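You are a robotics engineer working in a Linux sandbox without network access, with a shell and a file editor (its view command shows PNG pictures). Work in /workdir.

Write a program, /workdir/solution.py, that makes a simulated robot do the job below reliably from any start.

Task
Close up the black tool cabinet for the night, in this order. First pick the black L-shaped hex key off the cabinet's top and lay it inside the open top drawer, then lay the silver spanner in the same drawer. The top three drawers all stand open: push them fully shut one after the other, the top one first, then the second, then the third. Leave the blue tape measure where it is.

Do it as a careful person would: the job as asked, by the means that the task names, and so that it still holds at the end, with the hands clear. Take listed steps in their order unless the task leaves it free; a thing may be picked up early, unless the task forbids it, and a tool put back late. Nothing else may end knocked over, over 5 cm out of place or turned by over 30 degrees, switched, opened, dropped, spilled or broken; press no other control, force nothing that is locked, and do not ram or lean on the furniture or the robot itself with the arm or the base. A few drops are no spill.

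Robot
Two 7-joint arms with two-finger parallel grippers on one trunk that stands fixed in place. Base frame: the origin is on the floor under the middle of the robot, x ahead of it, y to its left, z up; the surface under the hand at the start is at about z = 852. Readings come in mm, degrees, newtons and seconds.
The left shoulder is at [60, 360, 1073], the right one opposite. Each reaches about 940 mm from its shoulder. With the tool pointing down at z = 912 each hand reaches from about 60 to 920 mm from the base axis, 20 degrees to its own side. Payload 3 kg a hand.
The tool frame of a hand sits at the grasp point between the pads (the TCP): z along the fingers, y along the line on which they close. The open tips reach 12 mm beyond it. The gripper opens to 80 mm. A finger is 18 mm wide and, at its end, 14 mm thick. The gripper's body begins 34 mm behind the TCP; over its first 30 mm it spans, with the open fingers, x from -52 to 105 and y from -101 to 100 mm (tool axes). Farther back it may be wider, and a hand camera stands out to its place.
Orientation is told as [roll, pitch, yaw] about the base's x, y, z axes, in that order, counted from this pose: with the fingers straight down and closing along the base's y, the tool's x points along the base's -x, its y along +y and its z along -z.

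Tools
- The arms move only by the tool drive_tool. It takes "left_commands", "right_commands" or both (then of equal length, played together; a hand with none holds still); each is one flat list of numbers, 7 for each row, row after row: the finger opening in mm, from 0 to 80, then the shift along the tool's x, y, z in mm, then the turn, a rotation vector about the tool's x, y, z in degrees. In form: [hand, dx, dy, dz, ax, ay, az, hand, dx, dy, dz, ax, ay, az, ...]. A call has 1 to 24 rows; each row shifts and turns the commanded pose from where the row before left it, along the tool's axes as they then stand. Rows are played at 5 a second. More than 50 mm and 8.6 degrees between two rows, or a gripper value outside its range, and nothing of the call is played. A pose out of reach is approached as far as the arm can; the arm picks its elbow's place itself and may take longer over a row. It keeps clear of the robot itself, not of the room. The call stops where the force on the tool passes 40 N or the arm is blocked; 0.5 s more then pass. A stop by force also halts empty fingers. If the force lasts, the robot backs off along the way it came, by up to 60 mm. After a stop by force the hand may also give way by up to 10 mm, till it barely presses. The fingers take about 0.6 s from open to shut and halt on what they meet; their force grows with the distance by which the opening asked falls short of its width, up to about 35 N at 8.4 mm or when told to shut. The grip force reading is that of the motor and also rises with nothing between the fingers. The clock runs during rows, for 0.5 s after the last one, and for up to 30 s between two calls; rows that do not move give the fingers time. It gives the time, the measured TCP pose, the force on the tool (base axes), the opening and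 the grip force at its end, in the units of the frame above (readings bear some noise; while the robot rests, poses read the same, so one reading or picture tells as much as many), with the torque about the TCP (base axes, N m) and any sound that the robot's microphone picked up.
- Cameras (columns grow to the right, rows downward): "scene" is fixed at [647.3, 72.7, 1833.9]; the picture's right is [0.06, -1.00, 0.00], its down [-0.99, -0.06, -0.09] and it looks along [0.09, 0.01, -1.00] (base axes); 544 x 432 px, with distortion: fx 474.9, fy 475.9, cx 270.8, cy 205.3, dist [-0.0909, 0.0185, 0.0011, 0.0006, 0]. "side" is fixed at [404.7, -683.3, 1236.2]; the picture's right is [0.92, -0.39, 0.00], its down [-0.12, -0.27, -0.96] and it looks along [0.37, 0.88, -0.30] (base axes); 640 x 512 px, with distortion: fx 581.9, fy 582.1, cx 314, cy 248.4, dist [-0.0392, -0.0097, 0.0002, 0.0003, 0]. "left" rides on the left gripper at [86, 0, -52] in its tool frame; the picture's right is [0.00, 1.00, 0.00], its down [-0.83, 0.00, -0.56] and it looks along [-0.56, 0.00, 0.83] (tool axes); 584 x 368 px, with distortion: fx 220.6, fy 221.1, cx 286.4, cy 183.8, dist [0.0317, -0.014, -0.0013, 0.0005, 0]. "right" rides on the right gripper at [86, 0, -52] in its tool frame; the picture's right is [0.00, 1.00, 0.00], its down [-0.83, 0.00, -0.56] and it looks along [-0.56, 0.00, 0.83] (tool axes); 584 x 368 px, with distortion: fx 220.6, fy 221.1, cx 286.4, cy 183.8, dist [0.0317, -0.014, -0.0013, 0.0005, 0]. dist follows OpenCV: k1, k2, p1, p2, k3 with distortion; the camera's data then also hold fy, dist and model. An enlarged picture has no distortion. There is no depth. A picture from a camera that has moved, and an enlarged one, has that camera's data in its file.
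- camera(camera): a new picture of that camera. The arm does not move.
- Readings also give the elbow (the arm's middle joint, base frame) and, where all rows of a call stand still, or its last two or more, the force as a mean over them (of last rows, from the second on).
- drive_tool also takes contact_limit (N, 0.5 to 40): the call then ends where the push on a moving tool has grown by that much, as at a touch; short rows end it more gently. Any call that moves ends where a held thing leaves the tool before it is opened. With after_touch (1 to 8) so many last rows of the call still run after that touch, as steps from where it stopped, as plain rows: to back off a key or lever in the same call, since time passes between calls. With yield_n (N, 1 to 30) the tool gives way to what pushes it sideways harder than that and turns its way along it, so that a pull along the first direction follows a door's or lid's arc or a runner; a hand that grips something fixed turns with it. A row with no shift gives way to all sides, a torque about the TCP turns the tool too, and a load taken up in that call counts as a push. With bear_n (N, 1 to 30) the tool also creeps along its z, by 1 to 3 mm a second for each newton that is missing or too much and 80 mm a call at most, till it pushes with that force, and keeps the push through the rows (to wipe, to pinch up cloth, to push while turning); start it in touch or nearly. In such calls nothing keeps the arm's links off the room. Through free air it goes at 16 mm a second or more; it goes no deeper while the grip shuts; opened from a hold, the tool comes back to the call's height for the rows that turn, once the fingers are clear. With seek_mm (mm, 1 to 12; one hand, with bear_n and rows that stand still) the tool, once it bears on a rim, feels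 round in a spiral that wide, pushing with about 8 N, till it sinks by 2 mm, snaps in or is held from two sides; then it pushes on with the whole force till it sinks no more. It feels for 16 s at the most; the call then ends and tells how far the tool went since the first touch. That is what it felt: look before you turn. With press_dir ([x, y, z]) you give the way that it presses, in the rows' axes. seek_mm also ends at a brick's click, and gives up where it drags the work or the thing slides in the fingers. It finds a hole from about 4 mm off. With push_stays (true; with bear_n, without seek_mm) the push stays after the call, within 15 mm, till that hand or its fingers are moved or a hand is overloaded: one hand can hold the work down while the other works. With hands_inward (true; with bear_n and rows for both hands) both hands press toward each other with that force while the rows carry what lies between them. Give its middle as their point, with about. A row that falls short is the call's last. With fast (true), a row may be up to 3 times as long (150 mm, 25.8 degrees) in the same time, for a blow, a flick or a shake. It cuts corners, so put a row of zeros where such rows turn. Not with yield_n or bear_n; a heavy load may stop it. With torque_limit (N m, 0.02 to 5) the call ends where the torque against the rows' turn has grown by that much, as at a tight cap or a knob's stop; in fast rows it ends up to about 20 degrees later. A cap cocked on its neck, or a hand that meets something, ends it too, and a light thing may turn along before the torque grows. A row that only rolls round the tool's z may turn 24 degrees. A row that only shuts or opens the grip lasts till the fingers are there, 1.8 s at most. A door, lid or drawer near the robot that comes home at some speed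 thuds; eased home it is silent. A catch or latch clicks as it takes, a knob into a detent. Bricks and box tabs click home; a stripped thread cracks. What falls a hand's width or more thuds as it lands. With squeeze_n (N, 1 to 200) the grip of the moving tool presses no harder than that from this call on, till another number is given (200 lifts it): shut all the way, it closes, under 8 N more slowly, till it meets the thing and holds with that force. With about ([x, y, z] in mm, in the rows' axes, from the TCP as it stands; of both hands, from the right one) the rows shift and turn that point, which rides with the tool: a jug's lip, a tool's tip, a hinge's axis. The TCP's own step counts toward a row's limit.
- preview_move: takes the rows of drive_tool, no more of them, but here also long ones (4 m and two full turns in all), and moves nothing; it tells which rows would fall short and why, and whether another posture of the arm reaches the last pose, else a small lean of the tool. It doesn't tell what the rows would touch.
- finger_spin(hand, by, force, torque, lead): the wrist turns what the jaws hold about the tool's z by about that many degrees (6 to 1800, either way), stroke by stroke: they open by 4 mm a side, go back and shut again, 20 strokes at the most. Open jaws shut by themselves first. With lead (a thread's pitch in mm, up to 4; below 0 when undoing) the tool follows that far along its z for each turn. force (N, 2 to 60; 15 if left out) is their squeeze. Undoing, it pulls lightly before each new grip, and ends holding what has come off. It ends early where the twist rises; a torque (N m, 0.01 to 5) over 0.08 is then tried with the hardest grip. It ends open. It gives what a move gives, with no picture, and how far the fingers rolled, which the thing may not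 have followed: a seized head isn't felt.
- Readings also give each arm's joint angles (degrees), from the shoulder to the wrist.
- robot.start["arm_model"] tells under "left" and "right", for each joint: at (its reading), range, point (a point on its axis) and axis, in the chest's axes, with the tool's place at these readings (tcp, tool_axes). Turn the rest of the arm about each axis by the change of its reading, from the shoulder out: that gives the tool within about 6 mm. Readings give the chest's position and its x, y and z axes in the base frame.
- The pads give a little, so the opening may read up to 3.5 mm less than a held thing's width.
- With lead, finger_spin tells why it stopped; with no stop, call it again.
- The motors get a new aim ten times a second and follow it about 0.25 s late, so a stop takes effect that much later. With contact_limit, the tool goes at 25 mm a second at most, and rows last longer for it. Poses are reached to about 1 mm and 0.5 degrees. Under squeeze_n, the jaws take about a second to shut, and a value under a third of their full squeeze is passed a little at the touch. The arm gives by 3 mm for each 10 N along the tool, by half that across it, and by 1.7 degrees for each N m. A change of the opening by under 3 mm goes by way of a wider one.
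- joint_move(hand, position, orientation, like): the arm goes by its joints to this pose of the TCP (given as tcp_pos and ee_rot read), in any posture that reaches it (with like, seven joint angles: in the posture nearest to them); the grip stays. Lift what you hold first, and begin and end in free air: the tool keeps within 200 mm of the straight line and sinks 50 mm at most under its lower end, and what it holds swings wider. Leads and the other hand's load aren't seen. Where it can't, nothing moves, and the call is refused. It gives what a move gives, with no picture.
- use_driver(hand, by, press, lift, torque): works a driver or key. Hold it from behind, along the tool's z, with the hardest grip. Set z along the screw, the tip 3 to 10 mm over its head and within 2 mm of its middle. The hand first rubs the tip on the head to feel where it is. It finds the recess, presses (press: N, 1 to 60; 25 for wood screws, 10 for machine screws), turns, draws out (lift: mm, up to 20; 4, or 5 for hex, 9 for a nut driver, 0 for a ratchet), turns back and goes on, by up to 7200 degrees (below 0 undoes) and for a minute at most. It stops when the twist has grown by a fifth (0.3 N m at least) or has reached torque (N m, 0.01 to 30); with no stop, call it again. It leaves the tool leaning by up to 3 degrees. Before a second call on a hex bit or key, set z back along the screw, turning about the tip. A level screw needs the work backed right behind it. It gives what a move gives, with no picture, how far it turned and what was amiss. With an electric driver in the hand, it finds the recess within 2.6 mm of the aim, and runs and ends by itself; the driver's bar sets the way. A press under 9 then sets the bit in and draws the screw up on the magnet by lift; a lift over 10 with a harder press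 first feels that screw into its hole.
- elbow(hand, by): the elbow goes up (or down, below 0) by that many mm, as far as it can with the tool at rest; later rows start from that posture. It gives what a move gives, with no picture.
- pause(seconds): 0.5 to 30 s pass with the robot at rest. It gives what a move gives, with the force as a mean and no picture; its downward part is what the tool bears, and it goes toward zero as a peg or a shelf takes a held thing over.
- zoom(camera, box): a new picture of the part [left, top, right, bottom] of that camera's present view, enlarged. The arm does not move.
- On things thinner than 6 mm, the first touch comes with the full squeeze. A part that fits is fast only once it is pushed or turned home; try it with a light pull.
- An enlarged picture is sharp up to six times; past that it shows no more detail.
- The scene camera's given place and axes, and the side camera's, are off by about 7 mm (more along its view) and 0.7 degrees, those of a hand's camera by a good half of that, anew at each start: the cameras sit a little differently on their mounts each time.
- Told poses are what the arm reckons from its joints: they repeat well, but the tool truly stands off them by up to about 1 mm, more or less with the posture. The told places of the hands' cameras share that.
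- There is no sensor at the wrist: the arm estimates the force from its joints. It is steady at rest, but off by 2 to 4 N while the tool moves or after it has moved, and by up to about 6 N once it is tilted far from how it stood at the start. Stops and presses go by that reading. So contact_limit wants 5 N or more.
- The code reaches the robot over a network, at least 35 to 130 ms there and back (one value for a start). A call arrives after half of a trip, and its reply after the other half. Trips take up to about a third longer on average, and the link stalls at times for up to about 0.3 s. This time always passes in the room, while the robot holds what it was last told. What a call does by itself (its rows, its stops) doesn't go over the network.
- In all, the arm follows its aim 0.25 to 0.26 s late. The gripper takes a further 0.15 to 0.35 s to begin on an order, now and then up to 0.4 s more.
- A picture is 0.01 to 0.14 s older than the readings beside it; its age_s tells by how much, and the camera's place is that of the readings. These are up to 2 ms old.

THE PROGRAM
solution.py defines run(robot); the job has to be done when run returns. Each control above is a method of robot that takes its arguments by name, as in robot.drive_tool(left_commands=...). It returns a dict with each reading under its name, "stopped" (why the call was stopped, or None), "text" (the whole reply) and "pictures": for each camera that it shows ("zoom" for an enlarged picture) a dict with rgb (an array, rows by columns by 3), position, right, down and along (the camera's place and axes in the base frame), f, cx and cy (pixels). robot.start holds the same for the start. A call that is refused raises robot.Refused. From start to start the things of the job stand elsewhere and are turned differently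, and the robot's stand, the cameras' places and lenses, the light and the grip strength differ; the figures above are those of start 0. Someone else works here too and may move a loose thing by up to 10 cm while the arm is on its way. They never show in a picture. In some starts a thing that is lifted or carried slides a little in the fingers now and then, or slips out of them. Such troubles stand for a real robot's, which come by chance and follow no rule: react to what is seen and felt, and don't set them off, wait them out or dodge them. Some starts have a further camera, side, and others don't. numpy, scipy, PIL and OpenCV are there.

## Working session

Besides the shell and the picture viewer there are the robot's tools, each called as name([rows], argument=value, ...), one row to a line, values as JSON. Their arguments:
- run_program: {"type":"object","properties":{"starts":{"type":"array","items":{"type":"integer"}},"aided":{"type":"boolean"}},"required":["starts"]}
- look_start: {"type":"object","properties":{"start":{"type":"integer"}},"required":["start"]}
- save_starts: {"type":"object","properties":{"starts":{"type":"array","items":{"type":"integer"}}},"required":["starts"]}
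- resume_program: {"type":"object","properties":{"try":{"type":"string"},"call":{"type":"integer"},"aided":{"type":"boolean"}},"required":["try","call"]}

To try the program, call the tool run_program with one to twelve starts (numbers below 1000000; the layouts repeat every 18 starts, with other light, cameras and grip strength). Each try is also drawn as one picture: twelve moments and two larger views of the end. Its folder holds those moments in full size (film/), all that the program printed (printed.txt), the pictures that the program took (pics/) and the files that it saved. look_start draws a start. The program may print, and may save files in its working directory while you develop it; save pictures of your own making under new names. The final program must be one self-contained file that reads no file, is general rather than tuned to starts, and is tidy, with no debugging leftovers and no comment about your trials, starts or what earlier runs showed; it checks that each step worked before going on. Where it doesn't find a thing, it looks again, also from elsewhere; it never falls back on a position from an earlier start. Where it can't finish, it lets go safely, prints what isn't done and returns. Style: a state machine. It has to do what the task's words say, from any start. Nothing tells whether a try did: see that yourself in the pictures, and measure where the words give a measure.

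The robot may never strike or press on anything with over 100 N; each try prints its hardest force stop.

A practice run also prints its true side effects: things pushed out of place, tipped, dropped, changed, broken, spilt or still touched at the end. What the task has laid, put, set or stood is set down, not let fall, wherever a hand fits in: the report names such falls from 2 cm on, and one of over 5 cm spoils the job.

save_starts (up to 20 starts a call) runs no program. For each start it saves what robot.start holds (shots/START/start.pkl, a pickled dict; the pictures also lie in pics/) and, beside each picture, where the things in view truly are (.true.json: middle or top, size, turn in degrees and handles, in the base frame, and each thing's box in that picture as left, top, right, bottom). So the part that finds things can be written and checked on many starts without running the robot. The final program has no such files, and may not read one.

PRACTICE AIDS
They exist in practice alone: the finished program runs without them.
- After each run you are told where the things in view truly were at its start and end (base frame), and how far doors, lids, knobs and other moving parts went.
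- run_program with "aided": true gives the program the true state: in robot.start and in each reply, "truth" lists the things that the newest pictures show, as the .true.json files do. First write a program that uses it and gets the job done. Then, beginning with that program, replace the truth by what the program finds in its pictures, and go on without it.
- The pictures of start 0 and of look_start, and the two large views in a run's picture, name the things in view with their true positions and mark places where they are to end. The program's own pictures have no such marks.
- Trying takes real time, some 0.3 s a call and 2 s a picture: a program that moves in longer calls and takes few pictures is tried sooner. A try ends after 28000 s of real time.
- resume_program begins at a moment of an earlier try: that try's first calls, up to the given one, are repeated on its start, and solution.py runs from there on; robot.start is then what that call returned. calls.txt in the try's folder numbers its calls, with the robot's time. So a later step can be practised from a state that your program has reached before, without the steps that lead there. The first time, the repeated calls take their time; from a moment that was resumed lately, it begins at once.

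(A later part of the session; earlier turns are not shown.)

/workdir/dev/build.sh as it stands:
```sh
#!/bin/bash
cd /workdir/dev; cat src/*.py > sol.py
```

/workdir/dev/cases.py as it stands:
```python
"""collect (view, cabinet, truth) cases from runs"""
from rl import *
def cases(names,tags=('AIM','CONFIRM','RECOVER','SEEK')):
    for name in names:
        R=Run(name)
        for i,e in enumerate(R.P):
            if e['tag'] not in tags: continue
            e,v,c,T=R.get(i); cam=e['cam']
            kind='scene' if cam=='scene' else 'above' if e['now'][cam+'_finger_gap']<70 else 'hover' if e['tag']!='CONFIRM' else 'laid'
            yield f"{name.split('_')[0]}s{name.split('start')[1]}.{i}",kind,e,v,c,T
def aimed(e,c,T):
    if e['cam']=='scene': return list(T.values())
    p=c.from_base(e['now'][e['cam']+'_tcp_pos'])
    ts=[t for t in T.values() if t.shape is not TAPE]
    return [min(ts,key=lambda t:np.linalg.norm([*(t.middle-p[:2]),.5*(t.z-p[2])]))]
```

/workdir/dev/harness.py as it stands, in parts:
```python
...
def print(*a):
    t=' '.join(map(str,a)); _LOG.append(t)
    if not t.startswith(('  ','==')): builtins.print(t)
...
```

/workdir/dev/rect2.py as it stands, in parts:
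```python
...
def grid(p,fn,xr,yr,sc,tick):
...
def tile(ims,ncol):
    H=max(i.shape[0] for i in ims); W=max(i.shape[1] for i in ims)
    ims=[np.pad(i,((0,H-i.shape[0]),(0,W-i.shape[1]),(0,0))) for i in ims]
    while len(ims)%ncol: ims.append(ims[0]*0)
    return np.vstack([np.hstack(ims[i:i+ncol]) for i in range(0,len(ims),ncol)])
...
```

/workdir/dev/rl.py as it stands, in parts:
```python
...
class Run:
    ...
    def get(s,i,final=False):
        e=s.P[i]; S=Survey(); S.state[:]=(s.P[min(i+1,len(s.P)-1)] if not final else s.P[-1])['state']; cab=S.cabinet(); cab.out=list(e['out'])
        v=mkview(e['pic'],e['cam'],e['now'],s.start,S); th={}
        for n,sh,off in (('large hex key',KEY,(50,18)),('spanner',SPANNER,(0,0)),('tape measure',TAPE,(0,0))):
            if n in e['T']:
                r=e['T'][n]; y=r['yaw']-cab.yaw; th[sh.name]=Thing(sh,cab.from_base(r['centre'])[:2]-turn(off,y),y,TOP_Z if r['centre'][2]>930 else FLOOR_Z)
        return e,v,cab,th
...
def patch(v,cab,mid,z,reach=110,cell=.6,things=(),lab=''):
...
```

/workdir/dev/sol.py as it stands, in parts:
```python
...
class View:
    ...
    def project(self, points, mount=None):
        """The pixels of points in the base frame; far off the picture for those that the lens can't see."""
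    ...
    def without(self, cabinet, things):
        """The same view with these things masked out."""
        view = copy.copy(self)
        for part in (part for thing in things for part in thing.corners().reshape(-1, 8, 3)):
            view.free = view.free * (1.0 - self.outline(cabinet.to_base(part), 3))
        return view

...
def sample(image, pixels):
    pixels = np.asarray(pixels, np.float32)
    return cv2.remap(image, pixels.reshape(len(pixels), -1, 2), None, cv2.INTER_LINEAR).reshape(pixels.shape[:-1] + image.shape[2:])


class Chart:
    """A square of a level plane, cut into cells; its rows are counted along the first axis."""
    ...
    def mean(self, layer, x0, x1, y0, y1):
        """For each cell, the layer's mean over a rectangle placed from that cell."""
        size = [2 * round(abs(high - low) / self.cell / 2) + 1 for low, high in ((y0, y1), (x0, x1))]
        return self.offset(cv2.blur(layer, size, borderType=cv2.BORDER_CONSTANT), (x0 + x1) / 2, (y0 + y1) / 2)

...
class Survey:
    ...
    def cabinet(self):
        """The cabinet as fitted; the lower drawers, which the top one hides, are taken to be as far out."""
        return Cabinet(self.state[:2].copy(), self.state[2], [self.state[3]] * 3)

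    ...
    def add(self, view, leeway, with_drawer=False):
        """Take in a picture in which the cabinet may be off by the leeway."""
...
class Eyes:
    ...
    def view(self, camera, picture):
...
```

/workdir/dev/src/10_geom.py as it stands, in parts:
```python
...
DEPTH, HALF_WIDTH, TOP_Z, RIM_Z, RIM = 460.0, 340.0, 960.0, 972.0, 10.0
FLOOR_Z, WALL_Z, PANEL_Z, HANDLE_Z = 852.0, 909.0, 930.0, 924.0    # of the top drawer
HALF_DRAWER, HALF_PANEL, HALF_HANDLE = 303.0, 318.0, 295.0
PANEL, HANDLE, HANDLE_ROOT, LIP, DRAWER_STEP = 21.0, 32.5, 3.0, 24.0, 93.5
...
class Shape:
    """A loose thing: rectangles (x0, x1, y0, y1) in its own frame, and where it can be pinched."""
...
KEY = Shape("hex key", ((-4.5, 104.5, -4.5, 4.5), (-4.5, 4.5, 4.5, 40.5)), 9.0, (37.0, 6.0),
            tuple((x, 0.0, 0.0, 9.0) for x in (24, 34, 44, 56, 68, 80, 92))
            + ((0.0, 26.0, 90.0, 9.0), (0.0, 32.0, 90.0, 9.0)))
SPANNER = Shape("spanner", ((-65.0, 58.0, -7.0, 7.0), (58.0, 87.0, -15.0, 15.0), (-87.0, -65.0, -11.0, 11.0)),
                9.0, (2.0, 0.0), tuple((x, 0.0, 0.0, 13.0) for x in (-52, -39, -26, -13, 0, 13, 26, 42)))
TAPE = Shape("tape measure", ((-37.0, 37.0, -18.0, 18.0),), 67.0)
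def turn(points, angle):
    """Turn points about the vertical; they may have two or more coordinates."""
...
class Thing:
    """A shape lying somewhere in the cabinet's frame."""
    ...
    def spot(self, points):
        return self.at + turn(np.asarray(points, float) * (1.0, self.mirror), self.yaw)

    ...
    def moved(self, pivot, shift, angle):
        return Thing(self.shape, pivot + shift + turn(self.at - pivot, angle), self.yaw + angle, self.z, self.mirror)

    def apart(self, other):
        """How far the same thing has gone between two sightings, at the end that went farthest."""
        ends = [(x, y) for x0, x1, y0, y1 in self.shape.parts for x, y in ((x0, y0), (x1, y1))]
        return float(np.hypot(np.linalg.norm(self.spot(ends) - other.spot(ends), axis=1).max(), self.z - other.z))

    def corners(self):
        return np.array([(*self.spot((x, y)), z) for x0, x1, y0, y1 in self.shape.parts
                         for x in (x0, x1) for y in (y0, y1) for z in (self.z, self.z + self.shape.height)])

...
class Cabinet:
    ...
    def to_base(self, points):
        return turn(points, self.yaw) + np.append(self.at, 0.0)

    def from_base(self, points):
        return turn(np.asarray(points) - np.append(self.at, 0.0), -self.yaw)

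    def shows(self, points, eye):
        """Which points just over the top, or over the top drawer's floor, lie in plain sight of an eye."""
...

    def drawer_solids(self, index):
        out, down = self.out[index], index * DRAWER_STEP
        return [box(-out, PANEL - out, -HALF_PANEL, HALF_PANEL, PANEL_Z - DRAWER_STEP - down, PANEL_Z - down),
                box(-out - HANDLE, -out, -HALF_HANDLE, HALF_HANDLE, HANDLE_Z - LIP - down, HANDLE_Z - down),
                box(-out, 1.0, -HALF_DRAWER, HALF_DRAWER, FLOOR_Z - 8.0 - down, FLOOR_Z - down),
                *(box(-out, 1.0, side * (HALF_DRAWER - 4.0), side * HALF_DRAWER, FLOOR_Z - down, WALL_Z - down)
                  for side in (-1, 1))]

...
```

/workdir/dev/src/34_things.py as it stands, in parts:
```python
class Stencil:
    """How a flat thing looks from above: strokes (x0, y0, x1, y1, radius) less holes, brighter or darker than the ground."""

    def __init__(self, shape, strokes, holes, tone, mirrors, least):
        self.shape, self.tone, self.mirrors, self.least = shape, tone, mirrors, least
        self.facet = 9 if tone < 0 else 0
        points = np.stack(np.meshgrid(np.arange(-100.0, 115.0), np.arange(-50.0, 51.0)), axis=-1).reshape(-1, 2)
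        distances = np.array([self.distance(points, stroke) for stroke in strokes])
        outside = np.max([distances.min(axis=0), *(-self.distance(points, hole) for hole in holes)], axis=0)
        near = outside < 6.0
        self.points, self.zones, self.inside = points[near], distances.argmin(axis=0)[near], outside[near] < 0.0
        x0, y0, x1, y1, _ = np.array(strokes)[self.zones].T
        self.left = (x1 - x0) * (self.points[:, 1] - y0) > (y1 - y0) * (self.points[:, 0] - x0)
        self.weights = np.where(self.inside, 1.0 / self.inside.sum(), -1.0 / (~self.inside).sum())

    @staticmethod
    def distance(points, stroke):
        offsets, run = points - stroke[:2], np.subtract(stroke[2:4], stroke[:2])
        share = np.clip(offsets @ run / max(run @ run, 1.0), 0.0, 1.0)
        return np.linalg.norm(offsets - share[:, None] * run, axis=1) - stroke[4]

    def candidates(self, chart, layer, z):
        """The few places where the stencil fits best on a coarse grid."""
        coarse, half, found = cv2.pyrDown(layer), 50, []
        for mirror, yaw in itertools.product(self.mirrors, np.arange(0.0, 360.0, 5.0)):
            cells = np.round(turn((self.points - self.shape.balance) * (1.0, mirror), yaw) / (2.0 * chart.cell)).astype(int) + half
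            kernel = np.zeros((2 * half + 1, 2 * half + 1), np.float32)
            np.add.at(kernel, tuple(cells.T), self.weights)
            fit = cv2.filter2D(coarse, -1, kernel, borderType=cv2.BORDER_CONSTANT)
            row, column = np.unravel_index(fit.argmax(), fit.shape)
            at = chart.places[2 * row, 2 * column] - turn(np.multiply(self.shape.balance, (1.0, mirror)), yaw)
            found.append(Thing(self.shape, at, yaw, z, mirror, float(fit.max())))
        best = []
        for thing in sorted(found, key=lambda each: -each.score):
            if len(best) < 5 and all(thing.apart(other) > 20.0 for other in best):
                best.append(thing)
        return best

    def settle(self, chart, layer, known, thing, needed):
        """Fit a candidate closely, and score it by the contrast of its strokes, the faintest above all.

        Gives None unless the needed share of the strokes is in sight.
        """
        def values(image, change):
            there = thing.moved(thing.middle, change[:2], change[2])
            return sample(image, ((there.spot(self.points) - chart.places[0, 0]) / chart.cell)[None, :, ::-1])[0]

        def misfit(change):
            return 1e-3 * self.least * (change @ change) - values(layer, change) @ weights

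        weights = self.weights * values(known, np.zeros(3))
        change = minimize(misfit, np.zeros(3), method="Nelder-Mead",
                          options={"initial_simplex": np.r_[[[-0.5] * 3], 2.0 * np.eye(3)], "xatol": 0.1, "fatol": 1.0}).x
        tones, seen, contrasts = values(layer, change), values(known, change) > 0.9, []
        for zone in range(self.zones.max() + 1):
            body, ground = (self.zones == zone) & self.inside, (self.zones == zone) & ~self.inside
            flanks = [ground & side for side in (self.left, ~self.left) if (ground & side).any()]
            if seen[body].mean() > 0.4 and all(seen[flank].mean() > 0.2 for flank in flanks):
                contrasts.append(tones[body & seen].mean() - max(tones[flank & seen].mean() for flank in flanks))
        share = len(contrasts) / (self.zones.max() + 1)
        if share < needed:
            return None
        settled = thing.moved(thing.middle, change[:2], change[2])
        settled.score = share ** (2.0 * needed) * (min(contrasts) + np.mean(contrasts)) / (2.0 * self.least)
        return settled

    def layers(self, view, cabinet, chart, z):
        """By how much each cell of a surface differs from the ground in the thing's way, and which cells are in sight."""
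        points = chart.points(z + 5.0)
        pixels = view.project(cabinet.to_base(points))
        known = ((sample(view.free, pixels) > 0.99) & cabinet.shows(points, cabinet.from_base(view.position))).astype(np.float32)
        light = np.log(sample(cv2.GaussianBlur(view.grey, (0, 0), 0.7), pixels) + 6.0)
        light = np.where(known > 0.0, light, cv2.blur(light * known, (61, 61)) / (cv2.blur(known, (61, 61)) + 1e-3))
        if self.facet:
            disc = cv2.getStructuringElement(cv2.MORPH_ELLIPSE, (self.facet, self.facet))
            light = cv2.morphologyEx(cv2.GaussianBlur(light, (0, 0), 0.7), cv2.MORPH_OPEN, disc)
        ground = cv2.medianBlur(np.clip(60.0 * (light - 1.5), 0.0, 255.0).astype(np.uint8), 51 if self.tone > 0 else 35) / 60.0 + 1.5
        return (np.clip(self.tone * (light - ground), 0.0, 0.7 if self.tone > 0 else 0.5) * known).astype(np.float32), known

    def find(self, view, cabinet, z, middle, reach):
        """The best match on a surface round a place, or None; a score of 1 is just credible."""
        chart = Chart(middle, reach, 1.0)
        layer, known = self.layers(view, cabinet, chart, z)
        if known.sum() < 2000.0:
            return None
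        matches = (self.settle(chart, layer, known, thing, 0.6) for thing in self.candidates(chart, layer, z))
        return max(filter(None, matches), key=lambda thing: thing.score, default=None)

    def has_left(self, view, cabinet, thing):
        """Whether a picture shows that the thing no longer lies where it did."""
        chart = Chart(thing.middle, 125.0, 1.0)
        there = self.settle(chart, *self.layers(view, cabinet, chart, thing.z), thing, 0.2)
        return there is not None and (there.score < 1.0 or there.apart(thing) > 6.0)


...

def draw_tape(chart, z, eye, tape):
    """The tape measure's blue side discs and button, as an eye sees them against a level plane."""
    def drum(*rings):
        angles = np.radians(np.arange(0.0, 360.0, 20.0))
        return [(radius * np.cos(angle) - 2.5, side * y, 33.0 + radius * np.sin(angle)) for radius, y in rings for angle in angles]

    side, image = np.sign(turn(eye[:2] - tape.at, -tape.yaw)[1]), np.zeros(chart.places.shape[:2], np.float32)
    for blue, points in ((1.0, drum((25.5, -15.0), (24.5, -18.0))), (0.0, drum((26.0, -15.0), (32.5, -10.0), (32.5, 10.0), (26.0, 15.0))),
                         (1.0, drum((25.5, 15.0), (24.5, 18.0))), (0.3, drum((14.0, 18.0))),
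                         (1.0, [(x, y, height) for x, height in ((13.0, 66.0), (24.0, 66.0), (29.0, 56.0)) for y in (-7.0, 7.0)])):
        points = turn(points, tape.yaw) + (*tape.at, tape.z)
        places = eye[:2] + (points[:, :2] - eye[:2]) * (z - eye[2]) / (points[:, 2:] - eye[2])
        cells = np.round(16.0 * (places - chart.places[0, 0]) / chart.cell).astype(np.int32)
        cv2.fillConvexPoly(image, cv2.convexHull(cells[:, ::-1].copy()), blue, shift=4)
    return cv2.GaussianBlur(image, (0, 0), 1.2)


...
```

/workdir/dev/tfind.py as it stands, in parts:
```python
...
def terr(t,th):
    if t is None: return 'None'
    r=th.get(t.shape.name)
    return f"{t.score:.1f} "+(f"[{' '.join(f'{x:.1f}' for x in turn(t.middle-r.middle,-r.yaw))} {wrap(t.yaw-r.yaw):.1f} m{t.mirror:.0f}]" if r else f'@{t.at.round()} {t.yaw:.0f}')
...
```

View /workdir/dev/m1.png

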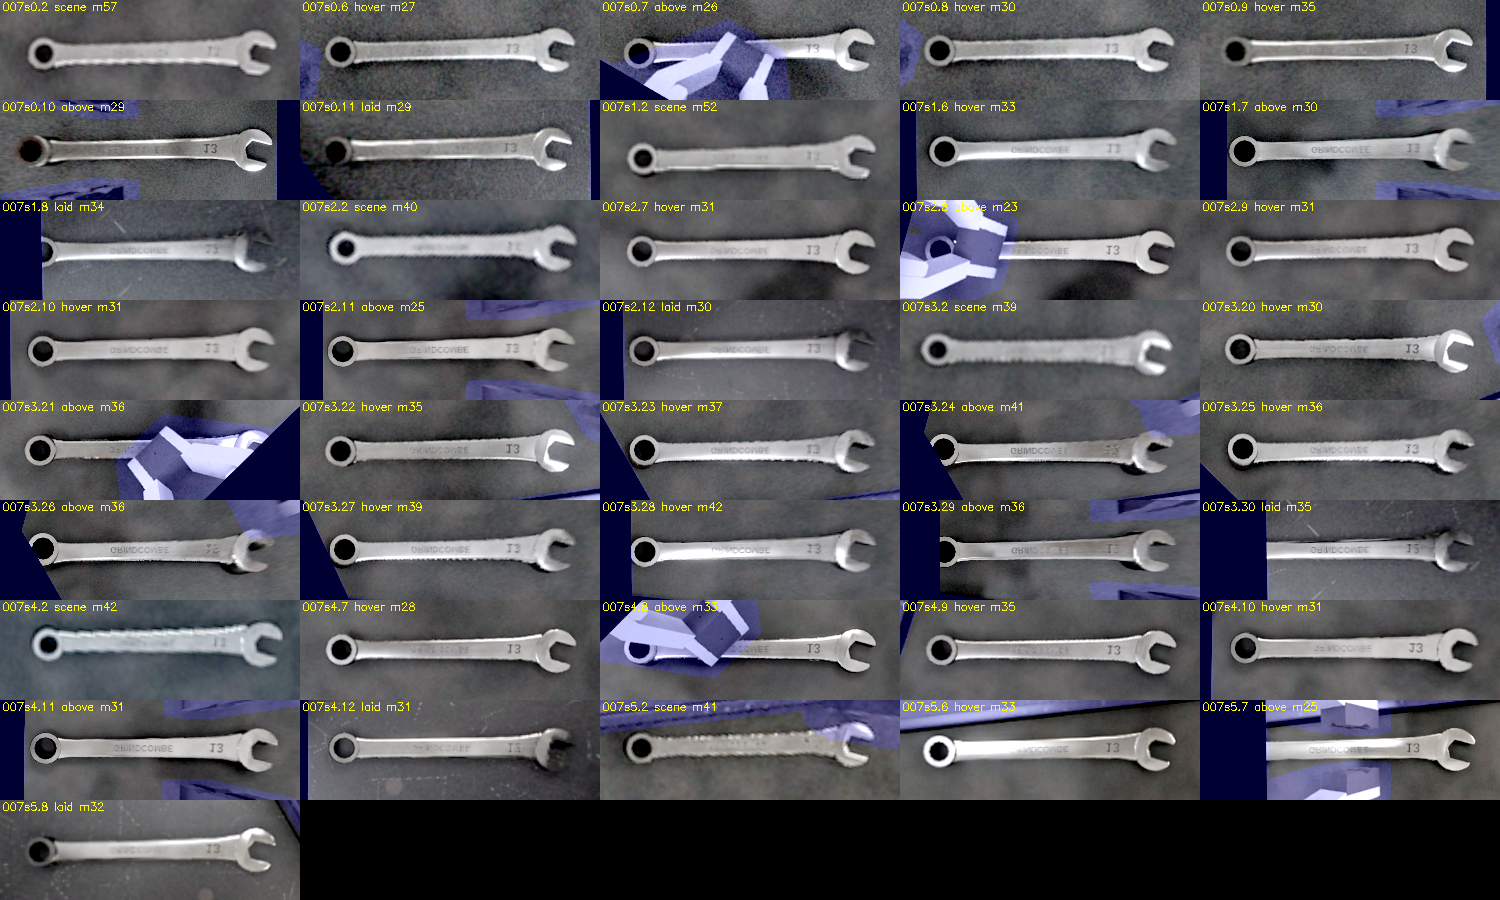

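```bash
cd /workdir/dev; python3 - <<'EOF'
p='src/34_things.py'; s=open(p).read()
a=s.index("class Stencil:"); b=s.index("def draw_tape")
new='''class Stencil:
    """How a flat thing looks from above: strokes (x0, y0, x1, y1, radius) less holes.

    It is brighter or darker than the ground by the given contrast at least. A dark bar may
    have a shining top facet, which is filled in up to the given width.
    """

    def __init__(self, shape, strokes, holes, contrast, facet=0, mirrors=(1.0,)):
        self.shape, self.tone, self.least, self.facet, self.mirrors = shape, np.sign(contrast), abs(contrast), facet, mirrors
        points = np.stack(np.meshgrid(np.arange(-100.0, 115.0), np.arange(-50.0, 51.0)), axis=-1).reshape(-1, 2)
        distances = np.array([self.distance(points, stroke) for stroke in strokes])
        outside = np.max([distances.min(axis=0), *(-self.distance(points, hole) for hole in holes)], axis=0)
        near = outside < 6.0
        self.points, self.inside, zones = points[near], outside[near] < 0.0, distances.argmin(axis=0)[near]
        self.weights = np.where(self.inside, 1.0 / self.inside.sum(), -1.0 / (~self.inside).sum())
        x0, y0, x1, y1, _ = np.array(strokes)[zones].T
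        left = (x1 - x0) * (self.points[:, 1] - y0) > (y1 - y0) * (self.points[:, 0] - x0)
        self.bodies = [(zones == zone) & self.inside for zone in range(len(strokes))]
        self.flanks = [[flank for side in (left, ~left) if (flank := (zones == zone) & ~self.inside & side).any()]
                       for zone in range(len(strokes))]

    @staticmethod
    def distance(points, stroke):
        offsets, run = points - stroke[:2], np.subtract(stroke[2:4], stroke[:2])
        share = np.clip(offsets @ run / max(run @ run, 1.0), 0.0, 1.0)
        return np.linalg.norm(offsets - share[:, None] * run, axis=1) - stroke[4]

    def layers(self, view, cabinet, chart, z):
        """By how much each cell of a surface differs from the ground in the thing's way, and which cells are in sight."""
        points = chart.points(z + 5.0)
        pixels = view.project(cabinet.to_base(points))
        known = ((sample(view.free, pixels) > 0.99) & cabinet.shows(points, cabinet.from_base(view.position))).astype(np.float32)
        light = np.log(sample(cv2.GaussianBlur(view.grey, (0, 0), 0.7), pixels) + 6.0)
        light = np.where(known > 0.0, light, cv2.blur(light * known, (61, 61)) / (cv2.blur(known, (61, 61)) + 1e-3))
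        if self.facet:
            disc = cv2.getStructuringElement(cv2.MORPH_ELLIPSE, (self.facet, self.facet))
            light = cv2.morphologyEx(cv2.GaussianBlur(light, (0, 0), 0.7), cv2.MORPH_OPEN, disc)
        ground = cv2.medianBlur(np.clip(60.0 * (light - 1.5), 0.0, 255.0).astype(np.uint8), 51 if self.tone > 0 else 35) / 60.0 + 1.5
        return (np.clip(self.tone * (light - ground), 0.0, 6.0 * self.least) * known).astype(np.float32), known

    def candidates(self, chart, layer, z):
        """The few places where the stencil fits best on a coarse grid."""
        coarse, half, found = cv2.pyrDown(layer), 50, []
        for mirror, yaw in itertools.product(self.mirrors, np.arange(0.0, 360.0, 5.0)):
            cells = np.round(turn((self.points - self.shape.balance) * (1.0, mirror), yaw) / (2.0 * chart.cell)).astype(int) + half
            kernel = np.zeros((2 * half + 1, 2 * half + 1), np.float32)
            np.add.at(kernel, tuple(cells.T), self.weights)
            fit = cv2.filter2D(coarse, -1, kernel, borderType=cv2.BORDER_CONSTANT)
            row, column = np.unravel_index(fit.argmax(), fit.shape)
            at = chart.places[2 * row, 2 * column] - turn(np.multiply(self.shape.balance, (1.0, mirror)), yaw)
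            found.append(Thing(self.shape, at, yaw, z, mirror, float(fit.max())))
        best = []
        for thing in sorted(found, key=lambda each: -each.score):
            if len(best) < 6 and all(thing.apart(other) > 20.0 for other in best):
                best.append(thing)
        return best

    def under(self, chart, layer, thing):
        """A layer's values at the stencil's points."""
        return sample(layer, ((thing.spot(self.points) - chart.places[0, 0]) / chart.cell)[None, :, ::-1])[0]

    def contrasts(self, chart, layer, known, thing):
        """How well each stroke in sight stands out from both its sides; 1 is just credible."""
        tones, seen = self.under(chart, layer, thing), self.under(chart, known, thing) > 0.9
        return [(tones[body & seen].mean() - max(tones[flank & seen].mean() for flank in flanks)) / self.least
                for body, flanks in zip(self.bodies, self.flanks)
                if seen[body].mean() > 0.4 and all(seen[flank].mean() > 0.2 for flank in flanks)]

    def settle(self, chart, layer, known, rough):
        """Fit a candidate closely and score it, by its faintest stroke above all."""
        def changed(change):
            return rough.moved(rough.middle, change[:2], change[2])

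        def misfit(change):
            return 1e-3 * self.least * (change @ change) - self.under(chart, layer, changed(change)) @ weights

        weights = self.weights * self.under(chart, known, rough)
        thing = changed(minimize(misfit, np.zeros(3), method="Nelder-Mead",
                                 options={"initial_simplex": np.r_[[[-0.5] * 3], 2.0 * np.eye(3)], "xatol": 0.1, "fatol": 1.0}).x)
        contrasts = self.contrasts(chart, layer, known, thing)
        if len(contrasts) > 0.6 * len(self.bodies):
            thing.score = (len(contrasts) / len(self.bodies)) ** 1.5 * (min(contrasts) + np.mean(contrasts)) / 2
        return thing

    def find(self, view, cabinet, z, middle, reach):
        """The best match on a surface round a place, or None."""
        chart = Chart(middle, reach, 1.0)
        layer, known = self.layers(view, cabinet, chart, z)
        if known.sum() < 2000.0:
            return None
        matches = (self.settle(chart, layer, known, thing) for thing in self.candidates(chart, layer, z))
        return max(filter(cabinet.has_room_for, matches), key=lambda thing: thing.score, default=None)

    def has_left(self, view, cabinet, thing):
        """Whether a picture shows that the thing no longer lies where it did."""
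        chart = Chart(thing.middle, 125.0, 1.0)
        contrasts = self.contrasts(chart, *self.layers(view, cabinet, chart, thing.z), thing)
        return bool(contrasts) and np.mean(contrasts) < 0.7


STENCILS = {
    KEY: Stencil(KEY, ((0, 0, 50, 0, 4.8), (50, 0, 100, 0, 4.8), (0, 8, 0, 36, 4.8)), (), -0.08, facet=9, mirrors=(1.0, -1.0)),
    SPANNER: Stencil(SPANNER, ((-76, 0, -76, 0, 11.0), (-64, 0, -4, 0, 5.8), (-4, 0, 56, 0, 6.8), (73, 0, 73, 0, 15.0)),
                     ((-76, 0, -76, 0, 6.3), (77, 0, 95, 0, 6.5)), 0.11)}


'''
open(p,'w').write(s[:a]+new+s[b:])
p='src/10_geom.py'; s=open(p).read()
s=s.replace('''    def drawer_solids(self, index):''','''    def has_room_for(self, thing):
        """Whether a thing, as it was seen, lies within the top's rim or the top drawer's walls."""
        a, b, _ = thing.corners().T
        if thing.z == TOP_Z:
            return a.min() > 0.0 and a.max() < DEPTH and np.abs(b).max() < HALF_WIDTH
        return a.min() > PANEL - 10.0 - self.out[0] and np.abs(b).max() < HALF_DRAWER + 6.0

    def drawer_solids(self, index):''')
open(p,'w').write(s)
EOF
./build.sh; cat > tk.py <<'EOF'
from cases import *
rng=np.random.default_rng(0)
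for lab,kind,e,v0,c,T in cases(sys.argv[1:]):
  for t in aimed(e,c,T):
    shape=t.shape
    if shape is TAPE: continue
    S=STENCILS[shape]; v=v0.without(c,[x for x in T.values() if x.shape is not shape and x.shape is not KEY])
    if kind=='above':
        if e['now'][e['cam']+'_finger_gap']<5: continue
        est=Thing(shape,*e['things'][shape.name]); ch=Chart(t.middle,125.,1.); L,K=S.layers(v,c,ch,t.z)
        neg=[S.contrasts(ch,L,K,t.moved(t.middle,turn((rng.uniform(12,60),0),rng.uniform(0,360)),rng.normal()*10)) for _ in range(200)]
        neg=[np.mean(x) for x in neg if x]
        print(lab,shape.name,kind,'truth',np.round(S.contrasts(ch,L,K,t),1),'est',np.round(S.contrasts(ch,L,K,est),1),'neg',np.round(np.percentile(neg,[50,80,90,97]),1)); continue
    mid,reach=(t.middle,200.) if kind!='scene' else ((230,0),340.)
    r=S.find(v,c,t.z,mid,reach)
    big=Thing(Shape('x',tuple((x0-6,x1+6,y0-6,y1+6) for x0,x1,y0,y1 in shape.parts),9.),t.at,t.yaw,t.z)
    f=[S.find(v.without(c,[big]),c,z,mid,reach) for z in (TOP_Z,FLOOR_Z)]
    print(lab,shape.name,kind,'|',terr(r,T),'| absent',[x and round(float(x.score),1) for x in f])
EOF
(python3 tk.py 007_start0 007_start1 007_start2 007_start5 > o1.txt & python3 tk.py 007_start3 007_start4 > o2.txt; wait); cat o1.txt o2.txt | sort -s -k2,2 | sort -s -k3,4 | cut -c1-150
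```

```text
007s0.10 spanner above truth [1.  2.1 2.3 3.7] est [0.9 2.2 2.6 4.1] neg [-0.2  0.   0.2  0.6]
007s1.7 spanner above truth [2.9 5.1 3.3 3.9] est [3.6 5.1 3.9 3.7] neg [-0.4 -0.   0.2  1. ]
007s2.11 spanner above truth [3.4 5.2 3.8 4.5] est [3.7 5.2 4.7 3.9] neg [-0.3 -0.1  0.1  0.6]
007s5.7 spanner above truth [3.9 1.7 4.7] est [4.4 3.4 4.4] neg [-0.3  0.2  0.7  1.4]
007s3.29 spanner above truth [2.3 4.6 3.1 3.5] est [3.2 4.9 3.1 3.1] neg [-0.4  0.   0.1  0.5]
007s4.11 spanner above truth [1.4 3.  2.9 4.6] est [2.9 4.9 4.5 4.5] neg [-0.4 -0.   0.1  0.3]
007s0.6 spanner hover | 4.1 [-0.8 0.0 -0.5 m1] | absent [0.2, None]
007s0.8 spanner hover | 3.9 [-1.5 -0.3 -0.1 m1] | absent [0.3, None]
007s0.9 spanner hover | 2.1 [-2.0 -0.2 0.1 m1] | absent [0.2, None]
007s1.6 spanner hover | 4.1 [1.2 -0.3 -0.5 m1] | absent [0.2, 0.0]
007s2.7 spanner hover | 3.9 [-0.0 0.2 0.2 m1] | absent [0.2, None]
007s2.9 spanner hover | 3.6 [-1.2 -0.6 -0.4 m1] | absent [0.2, 0.0]
007s2.10 spanner hover | 3.8 [-0.1 -0.5 -0.4 m1] | absent [0.3, None]
007s5.6 spanner hover | 4.2 [-1.7 -0.9 -0.7 m1] | absent [0.0, 0.1]
007s3.20 spanner hover | 4.1 [-1.1 -1.0 0.3 m1] | absent [0.3, 0.0]
007s3.22 spanner hover | 4.0 [-0.7 -0.2 -0.1 m1] | absent [0.2, 0.1]
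007s3.23 spanner hover | 4.0 [1.1 0.4 0.2 m1] | absent [0.2, 0.1]
007s3.25 spanner hover | 4.0 [0.1 0.4 0.4 m1] | absent [0.2, 0.1]
007s3.27 spanner hover | 4.0 [1.4 -0.3 -0.1 m1] | absent [0.2, 0.1]
007s3.28 spanner hover | 3.9 [1.2 0.1 -0.4 m1] | absent [0.2, 0.0]
007s4.7 spanner hover | 4.1 [-0.5 -0.5 0.1 m1] | absent [0.2, None]
007s4.9 spanner hover | 3.9 [-0.5 -0.2 0.6 m1] | absent [0.2, 0.0]
007s4.10 spanner hover | 3.4 [2.1 -1.4 0.6 m1] | absent [0.2, None]
007s0.4 hex key above truth [ 1.6  4.  -1.5] est [2.5 4.2] neg [-0.3 -0.   0.1  0.4]
007s1.4 hex key above truth [ 0.4 -2.3 -0.3] est [2.2 0.8 2.2] neg [-0.2  0.   0.1  0.6]
007s2.4 hex key above truth [ 3.  -0.3  4.5] est [ 3.4  0.2 -0.8] neg [-0.3 -0.   0.1  0.5]
007s5.4 hex key above truth [ 1.8  3.  -3.3] est [3.2 3.6] neg [-0.4 -0.   0.   0.4]
007s3.14 hex key above truth [-1.3  3.9 -0.3] est [-1.2  4.3  0.1] neg [-0.2  0.   0.1  0.5]
007s3.18 hex key above truth [ 3.   4.6 -3.5] est [2.9 4.5 4. ] neg [-0.2 -0.   0.1  0.8]
007s4.4 hex key above truth [2.8 3.5] est [2.7 3.7] neg [-0.3 -0.   0.   0.5]
007s0.3 hex key hover | 3.3 [1.6 0.7 -0.5 m1] | absent [0.1, None]
007s1.3 hex key hover | 2.7 [-0.9 0.7 0.9 m1] | absent [0.0, 0.0]
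007s2.3 hex key hover | 3.3 [0.9 0.8 -0.3 m1] | absent [0.0, 0.2]
007s2.5 hex key hover | 3.2 [1.2 1.1 -0.0 m1] | absent [0.0, 0.2]
007s5.3 hex key hover | 2.8 [3.1 1.0 -0.1 m1] | absent [0.3, None]
007s3.3 hex key hover | 3.0 [-0.8 0.6 0.4 m1] | absent [0.0, None]
007s3.5 hex key hover | 3.2 [-0.2 0.1 0.4 m1] | absent [0.0, None]
007s3.7 hex key hover | 3.1 [0.1 0.4 0.4 m1] | absent [0.0, None]
007s3.9 hex key hover | 3.2 [0.1 0.2 0.3 m1] | absent [0.0, None]
007s3.11 hex key hover | 3.1 [-0.3 0.0 0.4 m1] | absent [0.0, None]
007s3.12 hex key hover | 3.1 [-0.6 0.3 0.1 m1] | absent [0.0, 0.0]
007s3.13 hex key hover | 3.3 [6.0 -0.1 0.5 m1] | absent [0.0, 0.1]
007s3.15 hex key hover | 3.2 [4.4 -0.1 0.4 m1] | absent [0.0, 0.1]
007s3.16 hex key hover | 2.8 [2.9 -0.5 0.0 m1] | absent [0.2, 0.4]
007s3.17 hex key hover | 2.7 [2.2 -0.2 -0.1 m1] | absent [None, 0.9]
007s4.3 hex key hover | 3.6 [5.9 -0.4 0.7 m1] | absent [0.0, 0.0]
007s4.5 hex key hover | 3.7 [6.6 -0.4 0.6 m1] | absent [0.3, 0.0]
007s0.5 hex key laid | 3.6 [0.2 -0.1 0.4 m1] | absent [0.4, 1.3]
007s1.5 hex key laid | 4.0 [2.0 0.3 0.4 m1] | absent [0.2, 0.9]
007s2.6 hex key laid | 4.7 [1.3 1.4 0.4 m1] | absent [0.2, 0.4]
007s5.5 hex key laid | 4.0 [-0.1 0.1 0.5 m1] | absent [0.3, 1.1]
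007s3.19 hex key laid | 3.2 [1.9 -0.4 0.3 m1] | absent [0.3, 0.9]
007s4.6 hex key laid | 3.2 [1.0 0.3 0.0 m1] | absent [0.2, 0.3]
007s0.2 hex key scene | 2.0 [-1.8 0.2 -0.3 m1] | absent [0.0, 0.7]
007s1.2 hex key scene | 2.7 [0.6 -1.9 -0.3 m1] | absent [0.0, 0.6]
007s2.2 hex key scene | 2.8 [3.6 -0.7 -1.5 m1] | absent [0.7, 0.1]
007s5.2 hex key scene | 2.2 [0.1 0.5 -0.4 m1] | absent [0.0, 0.0]
007s3.2 hex key scene | 3.4 [-3.4 5.7 -0.1 m1] | absent [0.0, 0.6]
007s4.2 hex key scene | 2.6 [-7.4 5.1 0.6 m1] | absent [0.4, 0.9]
007s0.11 spanner laid | 1.9 [-3.1 -0.9 0.3 m1] | absent [None, 0.2]
007s1.8 spanner laid | 2.4 [-4.8 0.5 -0.6 m1] | absent [0.0, 0.3]
007s2.12 spanner laid | 3.3 [0.6 -0.1 -0.4 m1] | absent [0.0, 0.2]
007s5.8 spanner laid | 2.2 [-0.2 -0.7 -0.3 m1] | absent [None, 0.2]
007s3.30 spanner laid | 2.4 [-1.1 0.2 0.0 m1] | absent [0.2, 0.2]
007s4.12 spanner laid | 2.9 [0.1 -2.7 -0.6 m1] | absent [0.2, 0.3]
007s0.2 spanner scene | 3.9 [0.8 2.1 -0.1 m1] | absent [0.2, 0.1]
007s1.2 spanner scene | 3.9 [0.4 5.3 -0.5 m1] | absent [0.2, 0.1]
007s2.2 spanner scene | 3.8 [1.8 -2.2 0.0 m1] | absent [0.3, 0.1]
007s5.2 spanner scene | 3.2 [-0.4 -3.3 -0.8 m1] | absent [0.3, 0.1]
007s3.2 spanner scene | 4.2 [-2.5 0.3 0.8 m1] | absent [0.2, 0.1]
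007s4.2 spanner scene | 2.7 [4.4 -5.1 -0.0 m1] | absent [0.3, 0.1]
```

```bash
cd /workdir/dev; cat > t3.py <<'EOF'
from cases import *
ims=[]
for name,i in (('007_start0',5),('007_start1',5),('007_start5',5),('007_start3',19),('007_start3',17),('007_start4',2)):
    e,v0,c,T=Run(name).get(i); t=T['hex key']; S=STENCILS[KEY]; v=v0.without(c,[x for x in T.values() if x.shape is not KEY])
    big=Thing(Shape('x',tuple((x0-6,x1+6,y0-6,y1+6) for x0,x1,y0,y1 in KEY.parts),9.),t.at,t.yaw,t.z); v=v.without(c,[big])
    mid,reach=(t.middle,200.) if e['cam']!='scene' else ((230,0),340.)
    f=S.find(v,c,FLOOR_Z,mid,reach); ims.append(patch(v,c,f.middle,FLOOR_Z,things=[(f,(0,255,0))],lab=f'{name} {f.score:.1f}'))
cv2.imwrite('m1.png',tile(ims,3))
EOF
python3 t3.py
```

```text
(no output)
```

View /workdir/dev/m1.png

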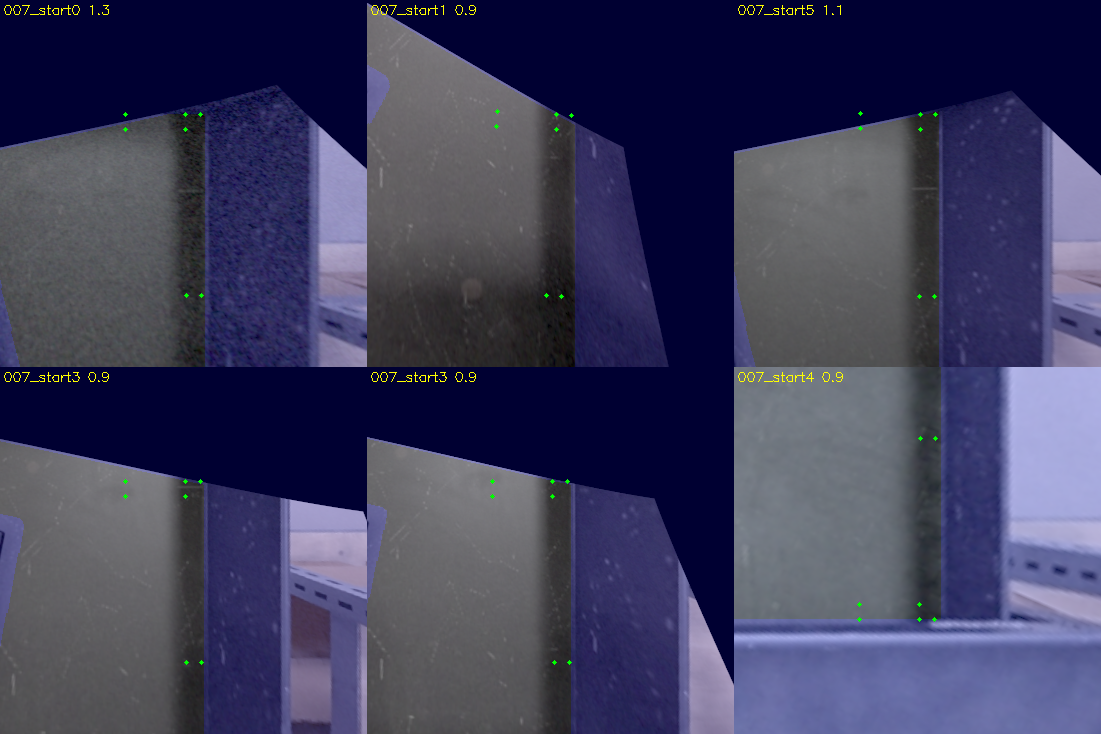

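```bash
cd /workdir/dev; python3 - <<'EOF'
p='src/34_things.py'; s=open(p).read()
a=s.index("    def layers(self"); b=s.index("    def candidates")
s=s[:a]+'''    def layers(self, view, cabinet, chart, z):
        """A surface's tones, counted upward toward the thing's own, and which of its cells are in sight."""
        points = chart.points(z + 5.0)
        pixels = view.project(cabinet.to_base(points))
        known = ((sample(view.free, pixels) > 0.99) & cabinet.shows(points, cabinet.from_base(view.position))).astype(np.float32)
        tones = float(self.tone) * np.log(sample(cv2.GaussianBlur(view.grey, (0, 0), 0.7), pixels) / 30.0 + 0.2)
        tones = np.where(known > 0.0, tones, cv2.blur(tones * known, (61, 61)) / (cv2.blur(known, (61, 61)) + 1e-3))
        if self.facet:
            disc = cv2.getStructuringElement(cv2.MORPH_ELLIPSE, (self.facet, self.facet))
            tones = cv2.morphologyEx(cv2.GaussianBlur(tones, (0, 0), 0.7), cv2.MORPH_CLOSE, disc)
        return tones, known

    def relief(self, tones, known):
        """By how much each cell stands out from the ground round it."""
        ground = cv2.medianBlur(np.clip(55.0 * tones + 128.5, 0.0, 255.0).astype(np.uint8), 35 if self.facet else 51)
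        return np.clip(tones - (ground.astype(np.float32) - 128.0) / 55.0, 0.0, 6.0 * self.least) * known

'''+s[b:]
a=s.index("    def contrasts(self"); b=s.index("STENCILS = {")
s=s[:a]+'''    def contrasts(self, chart, tones, known, thing):
        """How well each stroke in sight stands out from both its sides; 1 is just credible."""
        tones, seen = self.under(chart, tones, thing), self.under(chart, known, thing) > 0.9
        return [min(5.0, (tones[body & seen].mean() - max(tones[flank & seen].mean() for flank in flanks)) / self.least)
                for body, flanks in zip(self.bodies, self.flanks)
                if seen[body].mean() > 0.4 and all(seen[flank].mean() > 0.2 for flank in flanks)]

    def settle(self, chart, relief, known, rough):
        """Fit a candidate closely."""
        def changed(change):
            return rough.moved(rough.middle, change[:2], change[2])

        def misfit(change):
            return 1e-3 * self.least * (change @ change) - self.under(chart, relief, changed(change)) @ weights

        weights = self.weights * self.under(chart, known, rough)
        return changed(minimize(misfit, np.zeros(3), method="Nelder-Mead",
                                options={"initial_simplex": np.r_[[[-0.5] * 3], 2.0 * np.eye(3)], "xatol": 0.1, "fatol": 1.0}).x)

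    def find(self, view, cabinet, z, middle, reach):
        """The best match on a surface round a place, or None. It is scored by its faintest stroke above all."""
        chart, matches = Chart(middle, reach, 1.0), []
        tones, known = self.layers(view, cabinet, chart, z)
        relief = self.relief(tones, known)
        for rough in self.candidates(chart, relief, z) if known.sum() > 2000.0 else ():
            thing = self.settle(chart, relief, known, rough)
            contrasts = self.contrasts(chart, tones, known, thing)
            share = len(contrasts) / len(self.bodies)
            if share > 0.6 and cabinet.has_room_for(thing):
                thing.score = share ** 1.5 * (min(contrasts) + np.mean(contrasts)) / 2
                matches.append(thing)
        return max(matches, key=lambda thing: thing.score, default=None)

    def has_left(self, view, cabinet, thing):
        """Whether a picture shows that the thing no longer lies where it did."""
        chart = Chart(thing.middle, 125.0, 1.0)
        contrasts = self.contrasts(chart, *self.layers(view, cabinet, chart, thing.z), thing)
        return bool(contrasts) and np.mean(contrasts) < 0.7


'''+s[b:]
s=s.replace("def candidates(self, chart, layer, z)","def candidates(self, chart, relief, z)").replace("cv2.pyrDown(layer)","cv2.pyrDown(relief)")
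open(p,'w').write(s)
EOF
./build.sh; (python3 tk.py 007_start0 007_start1 007_start2 007_start5 > o1.txt & python3 tk.py 007_start3 007_start4 > o2.txt; wait); cat o1.txt o2.txt | sed 's/hex key/key/' | sort -s -k2,3 | cut -c1-150 | grep -v "spanner hover | [34]"
```

```text
007s0.4 key above truth [ 1.6  5.  -5. ] est [3.1 5. ] neg [-0.8 -0.2  0.   0.7]
007s1.4 key above truth [ 0.3 -2.5  1.1] est [3.  1.2 5. ] neg [-0.7 -0.1  0.1  0.6]
007s2.4 key above truth [ 5.  -0.6  5. ] est [ 5.   0.  -0.2] neg [-0.8 -0.2 -0.   0.3]
007s5.4 key above truth [ 1.2  5.  -9.7] est [4. 5.] neg [-1.  -0.2  0.   0.4]
007s3.14 key above truth [-0.6  5.  -5.4] est [-0.1  5.   3. ] neg [-0.6 -0.   0.2  0.7]
007s3.18 key above truth [ 4.4  5.  -5.7] est [3.9 5.  5. ] neg [-0.8  0.1  0.3  0.8]
007s4.4 key above truth [3.9 5. ] est [3.6 5. ] neg [-1.2 -0.3 -0.   1. ]
007s0.3 key hover | 4.2 [1.6 0.7 -0.5 m1] | absent [-0.3, None]
007s1.3 key hover | 3.9 [-1.0 0.7 1.0 m1] | absent [None, 0.0]
007s2.3 key hover | 4.3 [0.8 0.7 -0.2 m1] | absent [None, -0.2]
007s2.5 key hover | 4.0 [1.2 1.1 0.0 m1] | absent [None, -0.3]
007s5.3 key hover | 5.0 [3.1 1.0 -0.1 m1] | absent [0.6, None]
007s3.3 key hover | 3.4 [-0.8 0.6 0.3 m1] | absent [None, None]
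007s3.5 key hover | 3.7 [-0.2 0.2 0.4 m1] | absent [None, None]
007s3.7 key hover | 3.6 [0.1 0.3 0.5 m1] | absent [None, None]
007s3.9 key hover | 3.8 [0.2 0.1 0.4 m1] | absent [None, None]
007s3.11 key hover | 3.5 [-0.3 0.1 0.4 m1] | absent [None, None]
007s3.12 key hover | 3.4 [-0.7 0.4 0.0 m1] | absent [None, None]
007s3.13 key hover | 4.7 [6.1 -0.1 0.5 m1] | absent [None, 0.0]
007s3.15 key hover | 4.9 [4.3 -0.1 0.4 m1] | absent [None, -0.1]
007s3.16 key hover | 4.1 [2.9 -0.5 0.0 m1] | absent [0.3, 0.1]
007s3.17 key hover | 3.8 [2.2 -0.2 0.0 m1] | absent [None, 0.1]
007s4.3 key hover | 5.0 [5.9 -0.4 0.7 m1] | absent [None, None]
007s4.5 key hover | 5.0 [6.6 -0.4 0.6 m1] | absent [0.5, None]
007s0.5 key laid | 4.3 [0.3 -0.0 0.4 m1] | absent [0.5, 1.1]
007s1.5 key laid | 5.0 [2.0 0.3 0.4 m1] | absent [0.3, -0.1]
007s2.6 key laid | 5.0 [1.3 1.4 0.4 m1] | absent [0.3, 0.2]
007s5.5 key laid | 4.7 [-0.1 0.1 0.5 m1] | absent [0.3, 0.8]
007s3.19 key laid | 3.7 [1.9 -0.4 0.3 m1] | absent [0.2, 0.5]
007s4.6 key laid | 3.7 [1.0 0.3 0.1 m1] | absent [0.1, 0.1]
007s0.2 key scene | 2.4 [-1.8 0.2 -0.3 m1] | absent [None, 0.7]
007s1.2 key scene | 3.8 [0.6 -1.8 -0.3 m1] | absent [None, 0.7]
007s2.2 key scene | 3.1 [3.6 -0.8 -1.6 m1] | absent [0.9, 0.3]
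007s5.2 key scene | 2.8 [0.0 0.6 -0.4 m1] | absent [None, 0.0]
007s3.2 key scene | 4.2 [-3.3 5.7 -0.2 m1] | absent [None, 0.8]
007s4.2 key scene | 3.2 [-7.3 5.1 0.6 m1] | absent [0.6, 0.9]
007s0.10 spanner above truth [-0.7  4.3  4.4  5. ] est [-0.9  3.8  5.   5. ] neg [-0.3  0.2  0.5  1.1]
007s1.7 spanner above truth [5. 5. 5. 5.] est [5. 5. 5. 5.] neg [-0.5 -0.1  0.4  1.5]
007s2.11 spanner above truth [4.4 5.  5.  5. ] est [4.7 5.  5.  5. ] neg [-0.5 -0.1  0.3  1.2]
007s5.7 spanner above truth [5.  3.9 5. ] est [5. 5. 5.] neg [-0.5  0.3  1.4  2.9]
007s3.29 spanner above truth [3.3 5.  5.  4.8] est [5.  5.  5.  4.3] neg [-0.5  0.   0.3  1. ]
007s4.11 spanner above truth [1.9 5.  5.  5. ] est [3.1 5.  5.  5. ] neg [-0.5 -0.1  0.2  1.1]
007s0.6 spanner hover | 5.0 [-1.3 0.0 -0.4 m1] | absent [0.4, None]
007s0.8 spanner hover | 5.0 [-1.7 -0.3 -0.0 m1] | absent [0.3, None]
007s0.9 spanner hover | 2.9 [-2.1 -0.2 0.1 m1] | absent [0.2, None]
007s1.6 spanner hover | 5.0 [1.1 -0.3 -0.6 m1] | absent [0.2, 0.0]
007s2.7 spanner hover | 5.0 [-0.1 0.2 0.2 m1] | absent [0.4, None]
007s2.9 spanner hover | 5.0 [-0.7 -0.6 -0.5 m1] | absent [0.3, None]
007s3.20 spanner hover | 5.0 [-1.2 -1.0 0.3 m1] | absent [0.4, None]
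007s3.22 spanner hover | 5.0 [-0.6 -0.2 -0.1 m1] | absent [0.2, -0.0]
007s3.23 spanner hover | 5.0 [0.7 0.4 0.2 m1] | absent [0.3, 0.0]
007s3.25 spanner hover | 5.0 [-0.1 0.4 0.4 m1] | absent [0.2, 0.2]
007s3.27 spanner hover | 5.0 [0.6 -0.3 -0.0 m1] | absent [0.2, 0.1]
007s3.28 spanner hover | 5.0 [1.1 0.0 -0.4 m1] | absent [0.2, 0.0]
007s4.7 spanner hover | 5.0 [-0.4 -0.5 0.1 m1] | absent [0.2, None]
007s4.9 spanner hover | 5.0 [-0.4 -0.2 0.6 m1] | absent [0.2, 0.1]
007s0.11 spanner laid | 2.8 [-3.1 -1.0 0.3 m1] | absent [None, 0.3]
007s1.8 spanner laid | 3.1 [-4.8 0.5 -0.6 m1] | absent [None, 0.2]
007s2.12 spanner laid | 4.3 [0.6 -0.1 -0.4 m1] | absent [0.1, 0.1]
007s5.8 spanner laid | 2.8 [-3.5 -1.4 177.7 m1] | absent [None, 0.1]
007s3.30 spanner laid | 3.0 [-1.3 0.2 0.0 m1] | absent [0.3, 0.3]
007s4.12 spanner laid | 3.7 [0.0 -2.7 -0.6 m1] | absent [0.2, 0.3]
007s0.2 spanner scene | 4.7 [0.8 2.1 -0.2 m1] | absent [0.3, 0.1]
007s1.2 spanner scene | 5.0 [0.5 5.4 -0.5 m1] | absent [0.2, 0.1]
007s2.2 spanner scene | 5.0 [1.8 -2.2 0.0 m1] | absent [0.3, 0.3]
007s5.2 spanner scene | 4.4 [-0.4 -3.3 -0.8 m1] | absent [0.4, 0.1]
007s3.2 spanner scene | 5.0 [-2.8 0.4 0.8 m1] | absent [0.3, 0.4]
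007s4.2 spanner scene | 3.8 [4.3 -5.2 -0.0 m1] | absent [0.4, 0.4]
```

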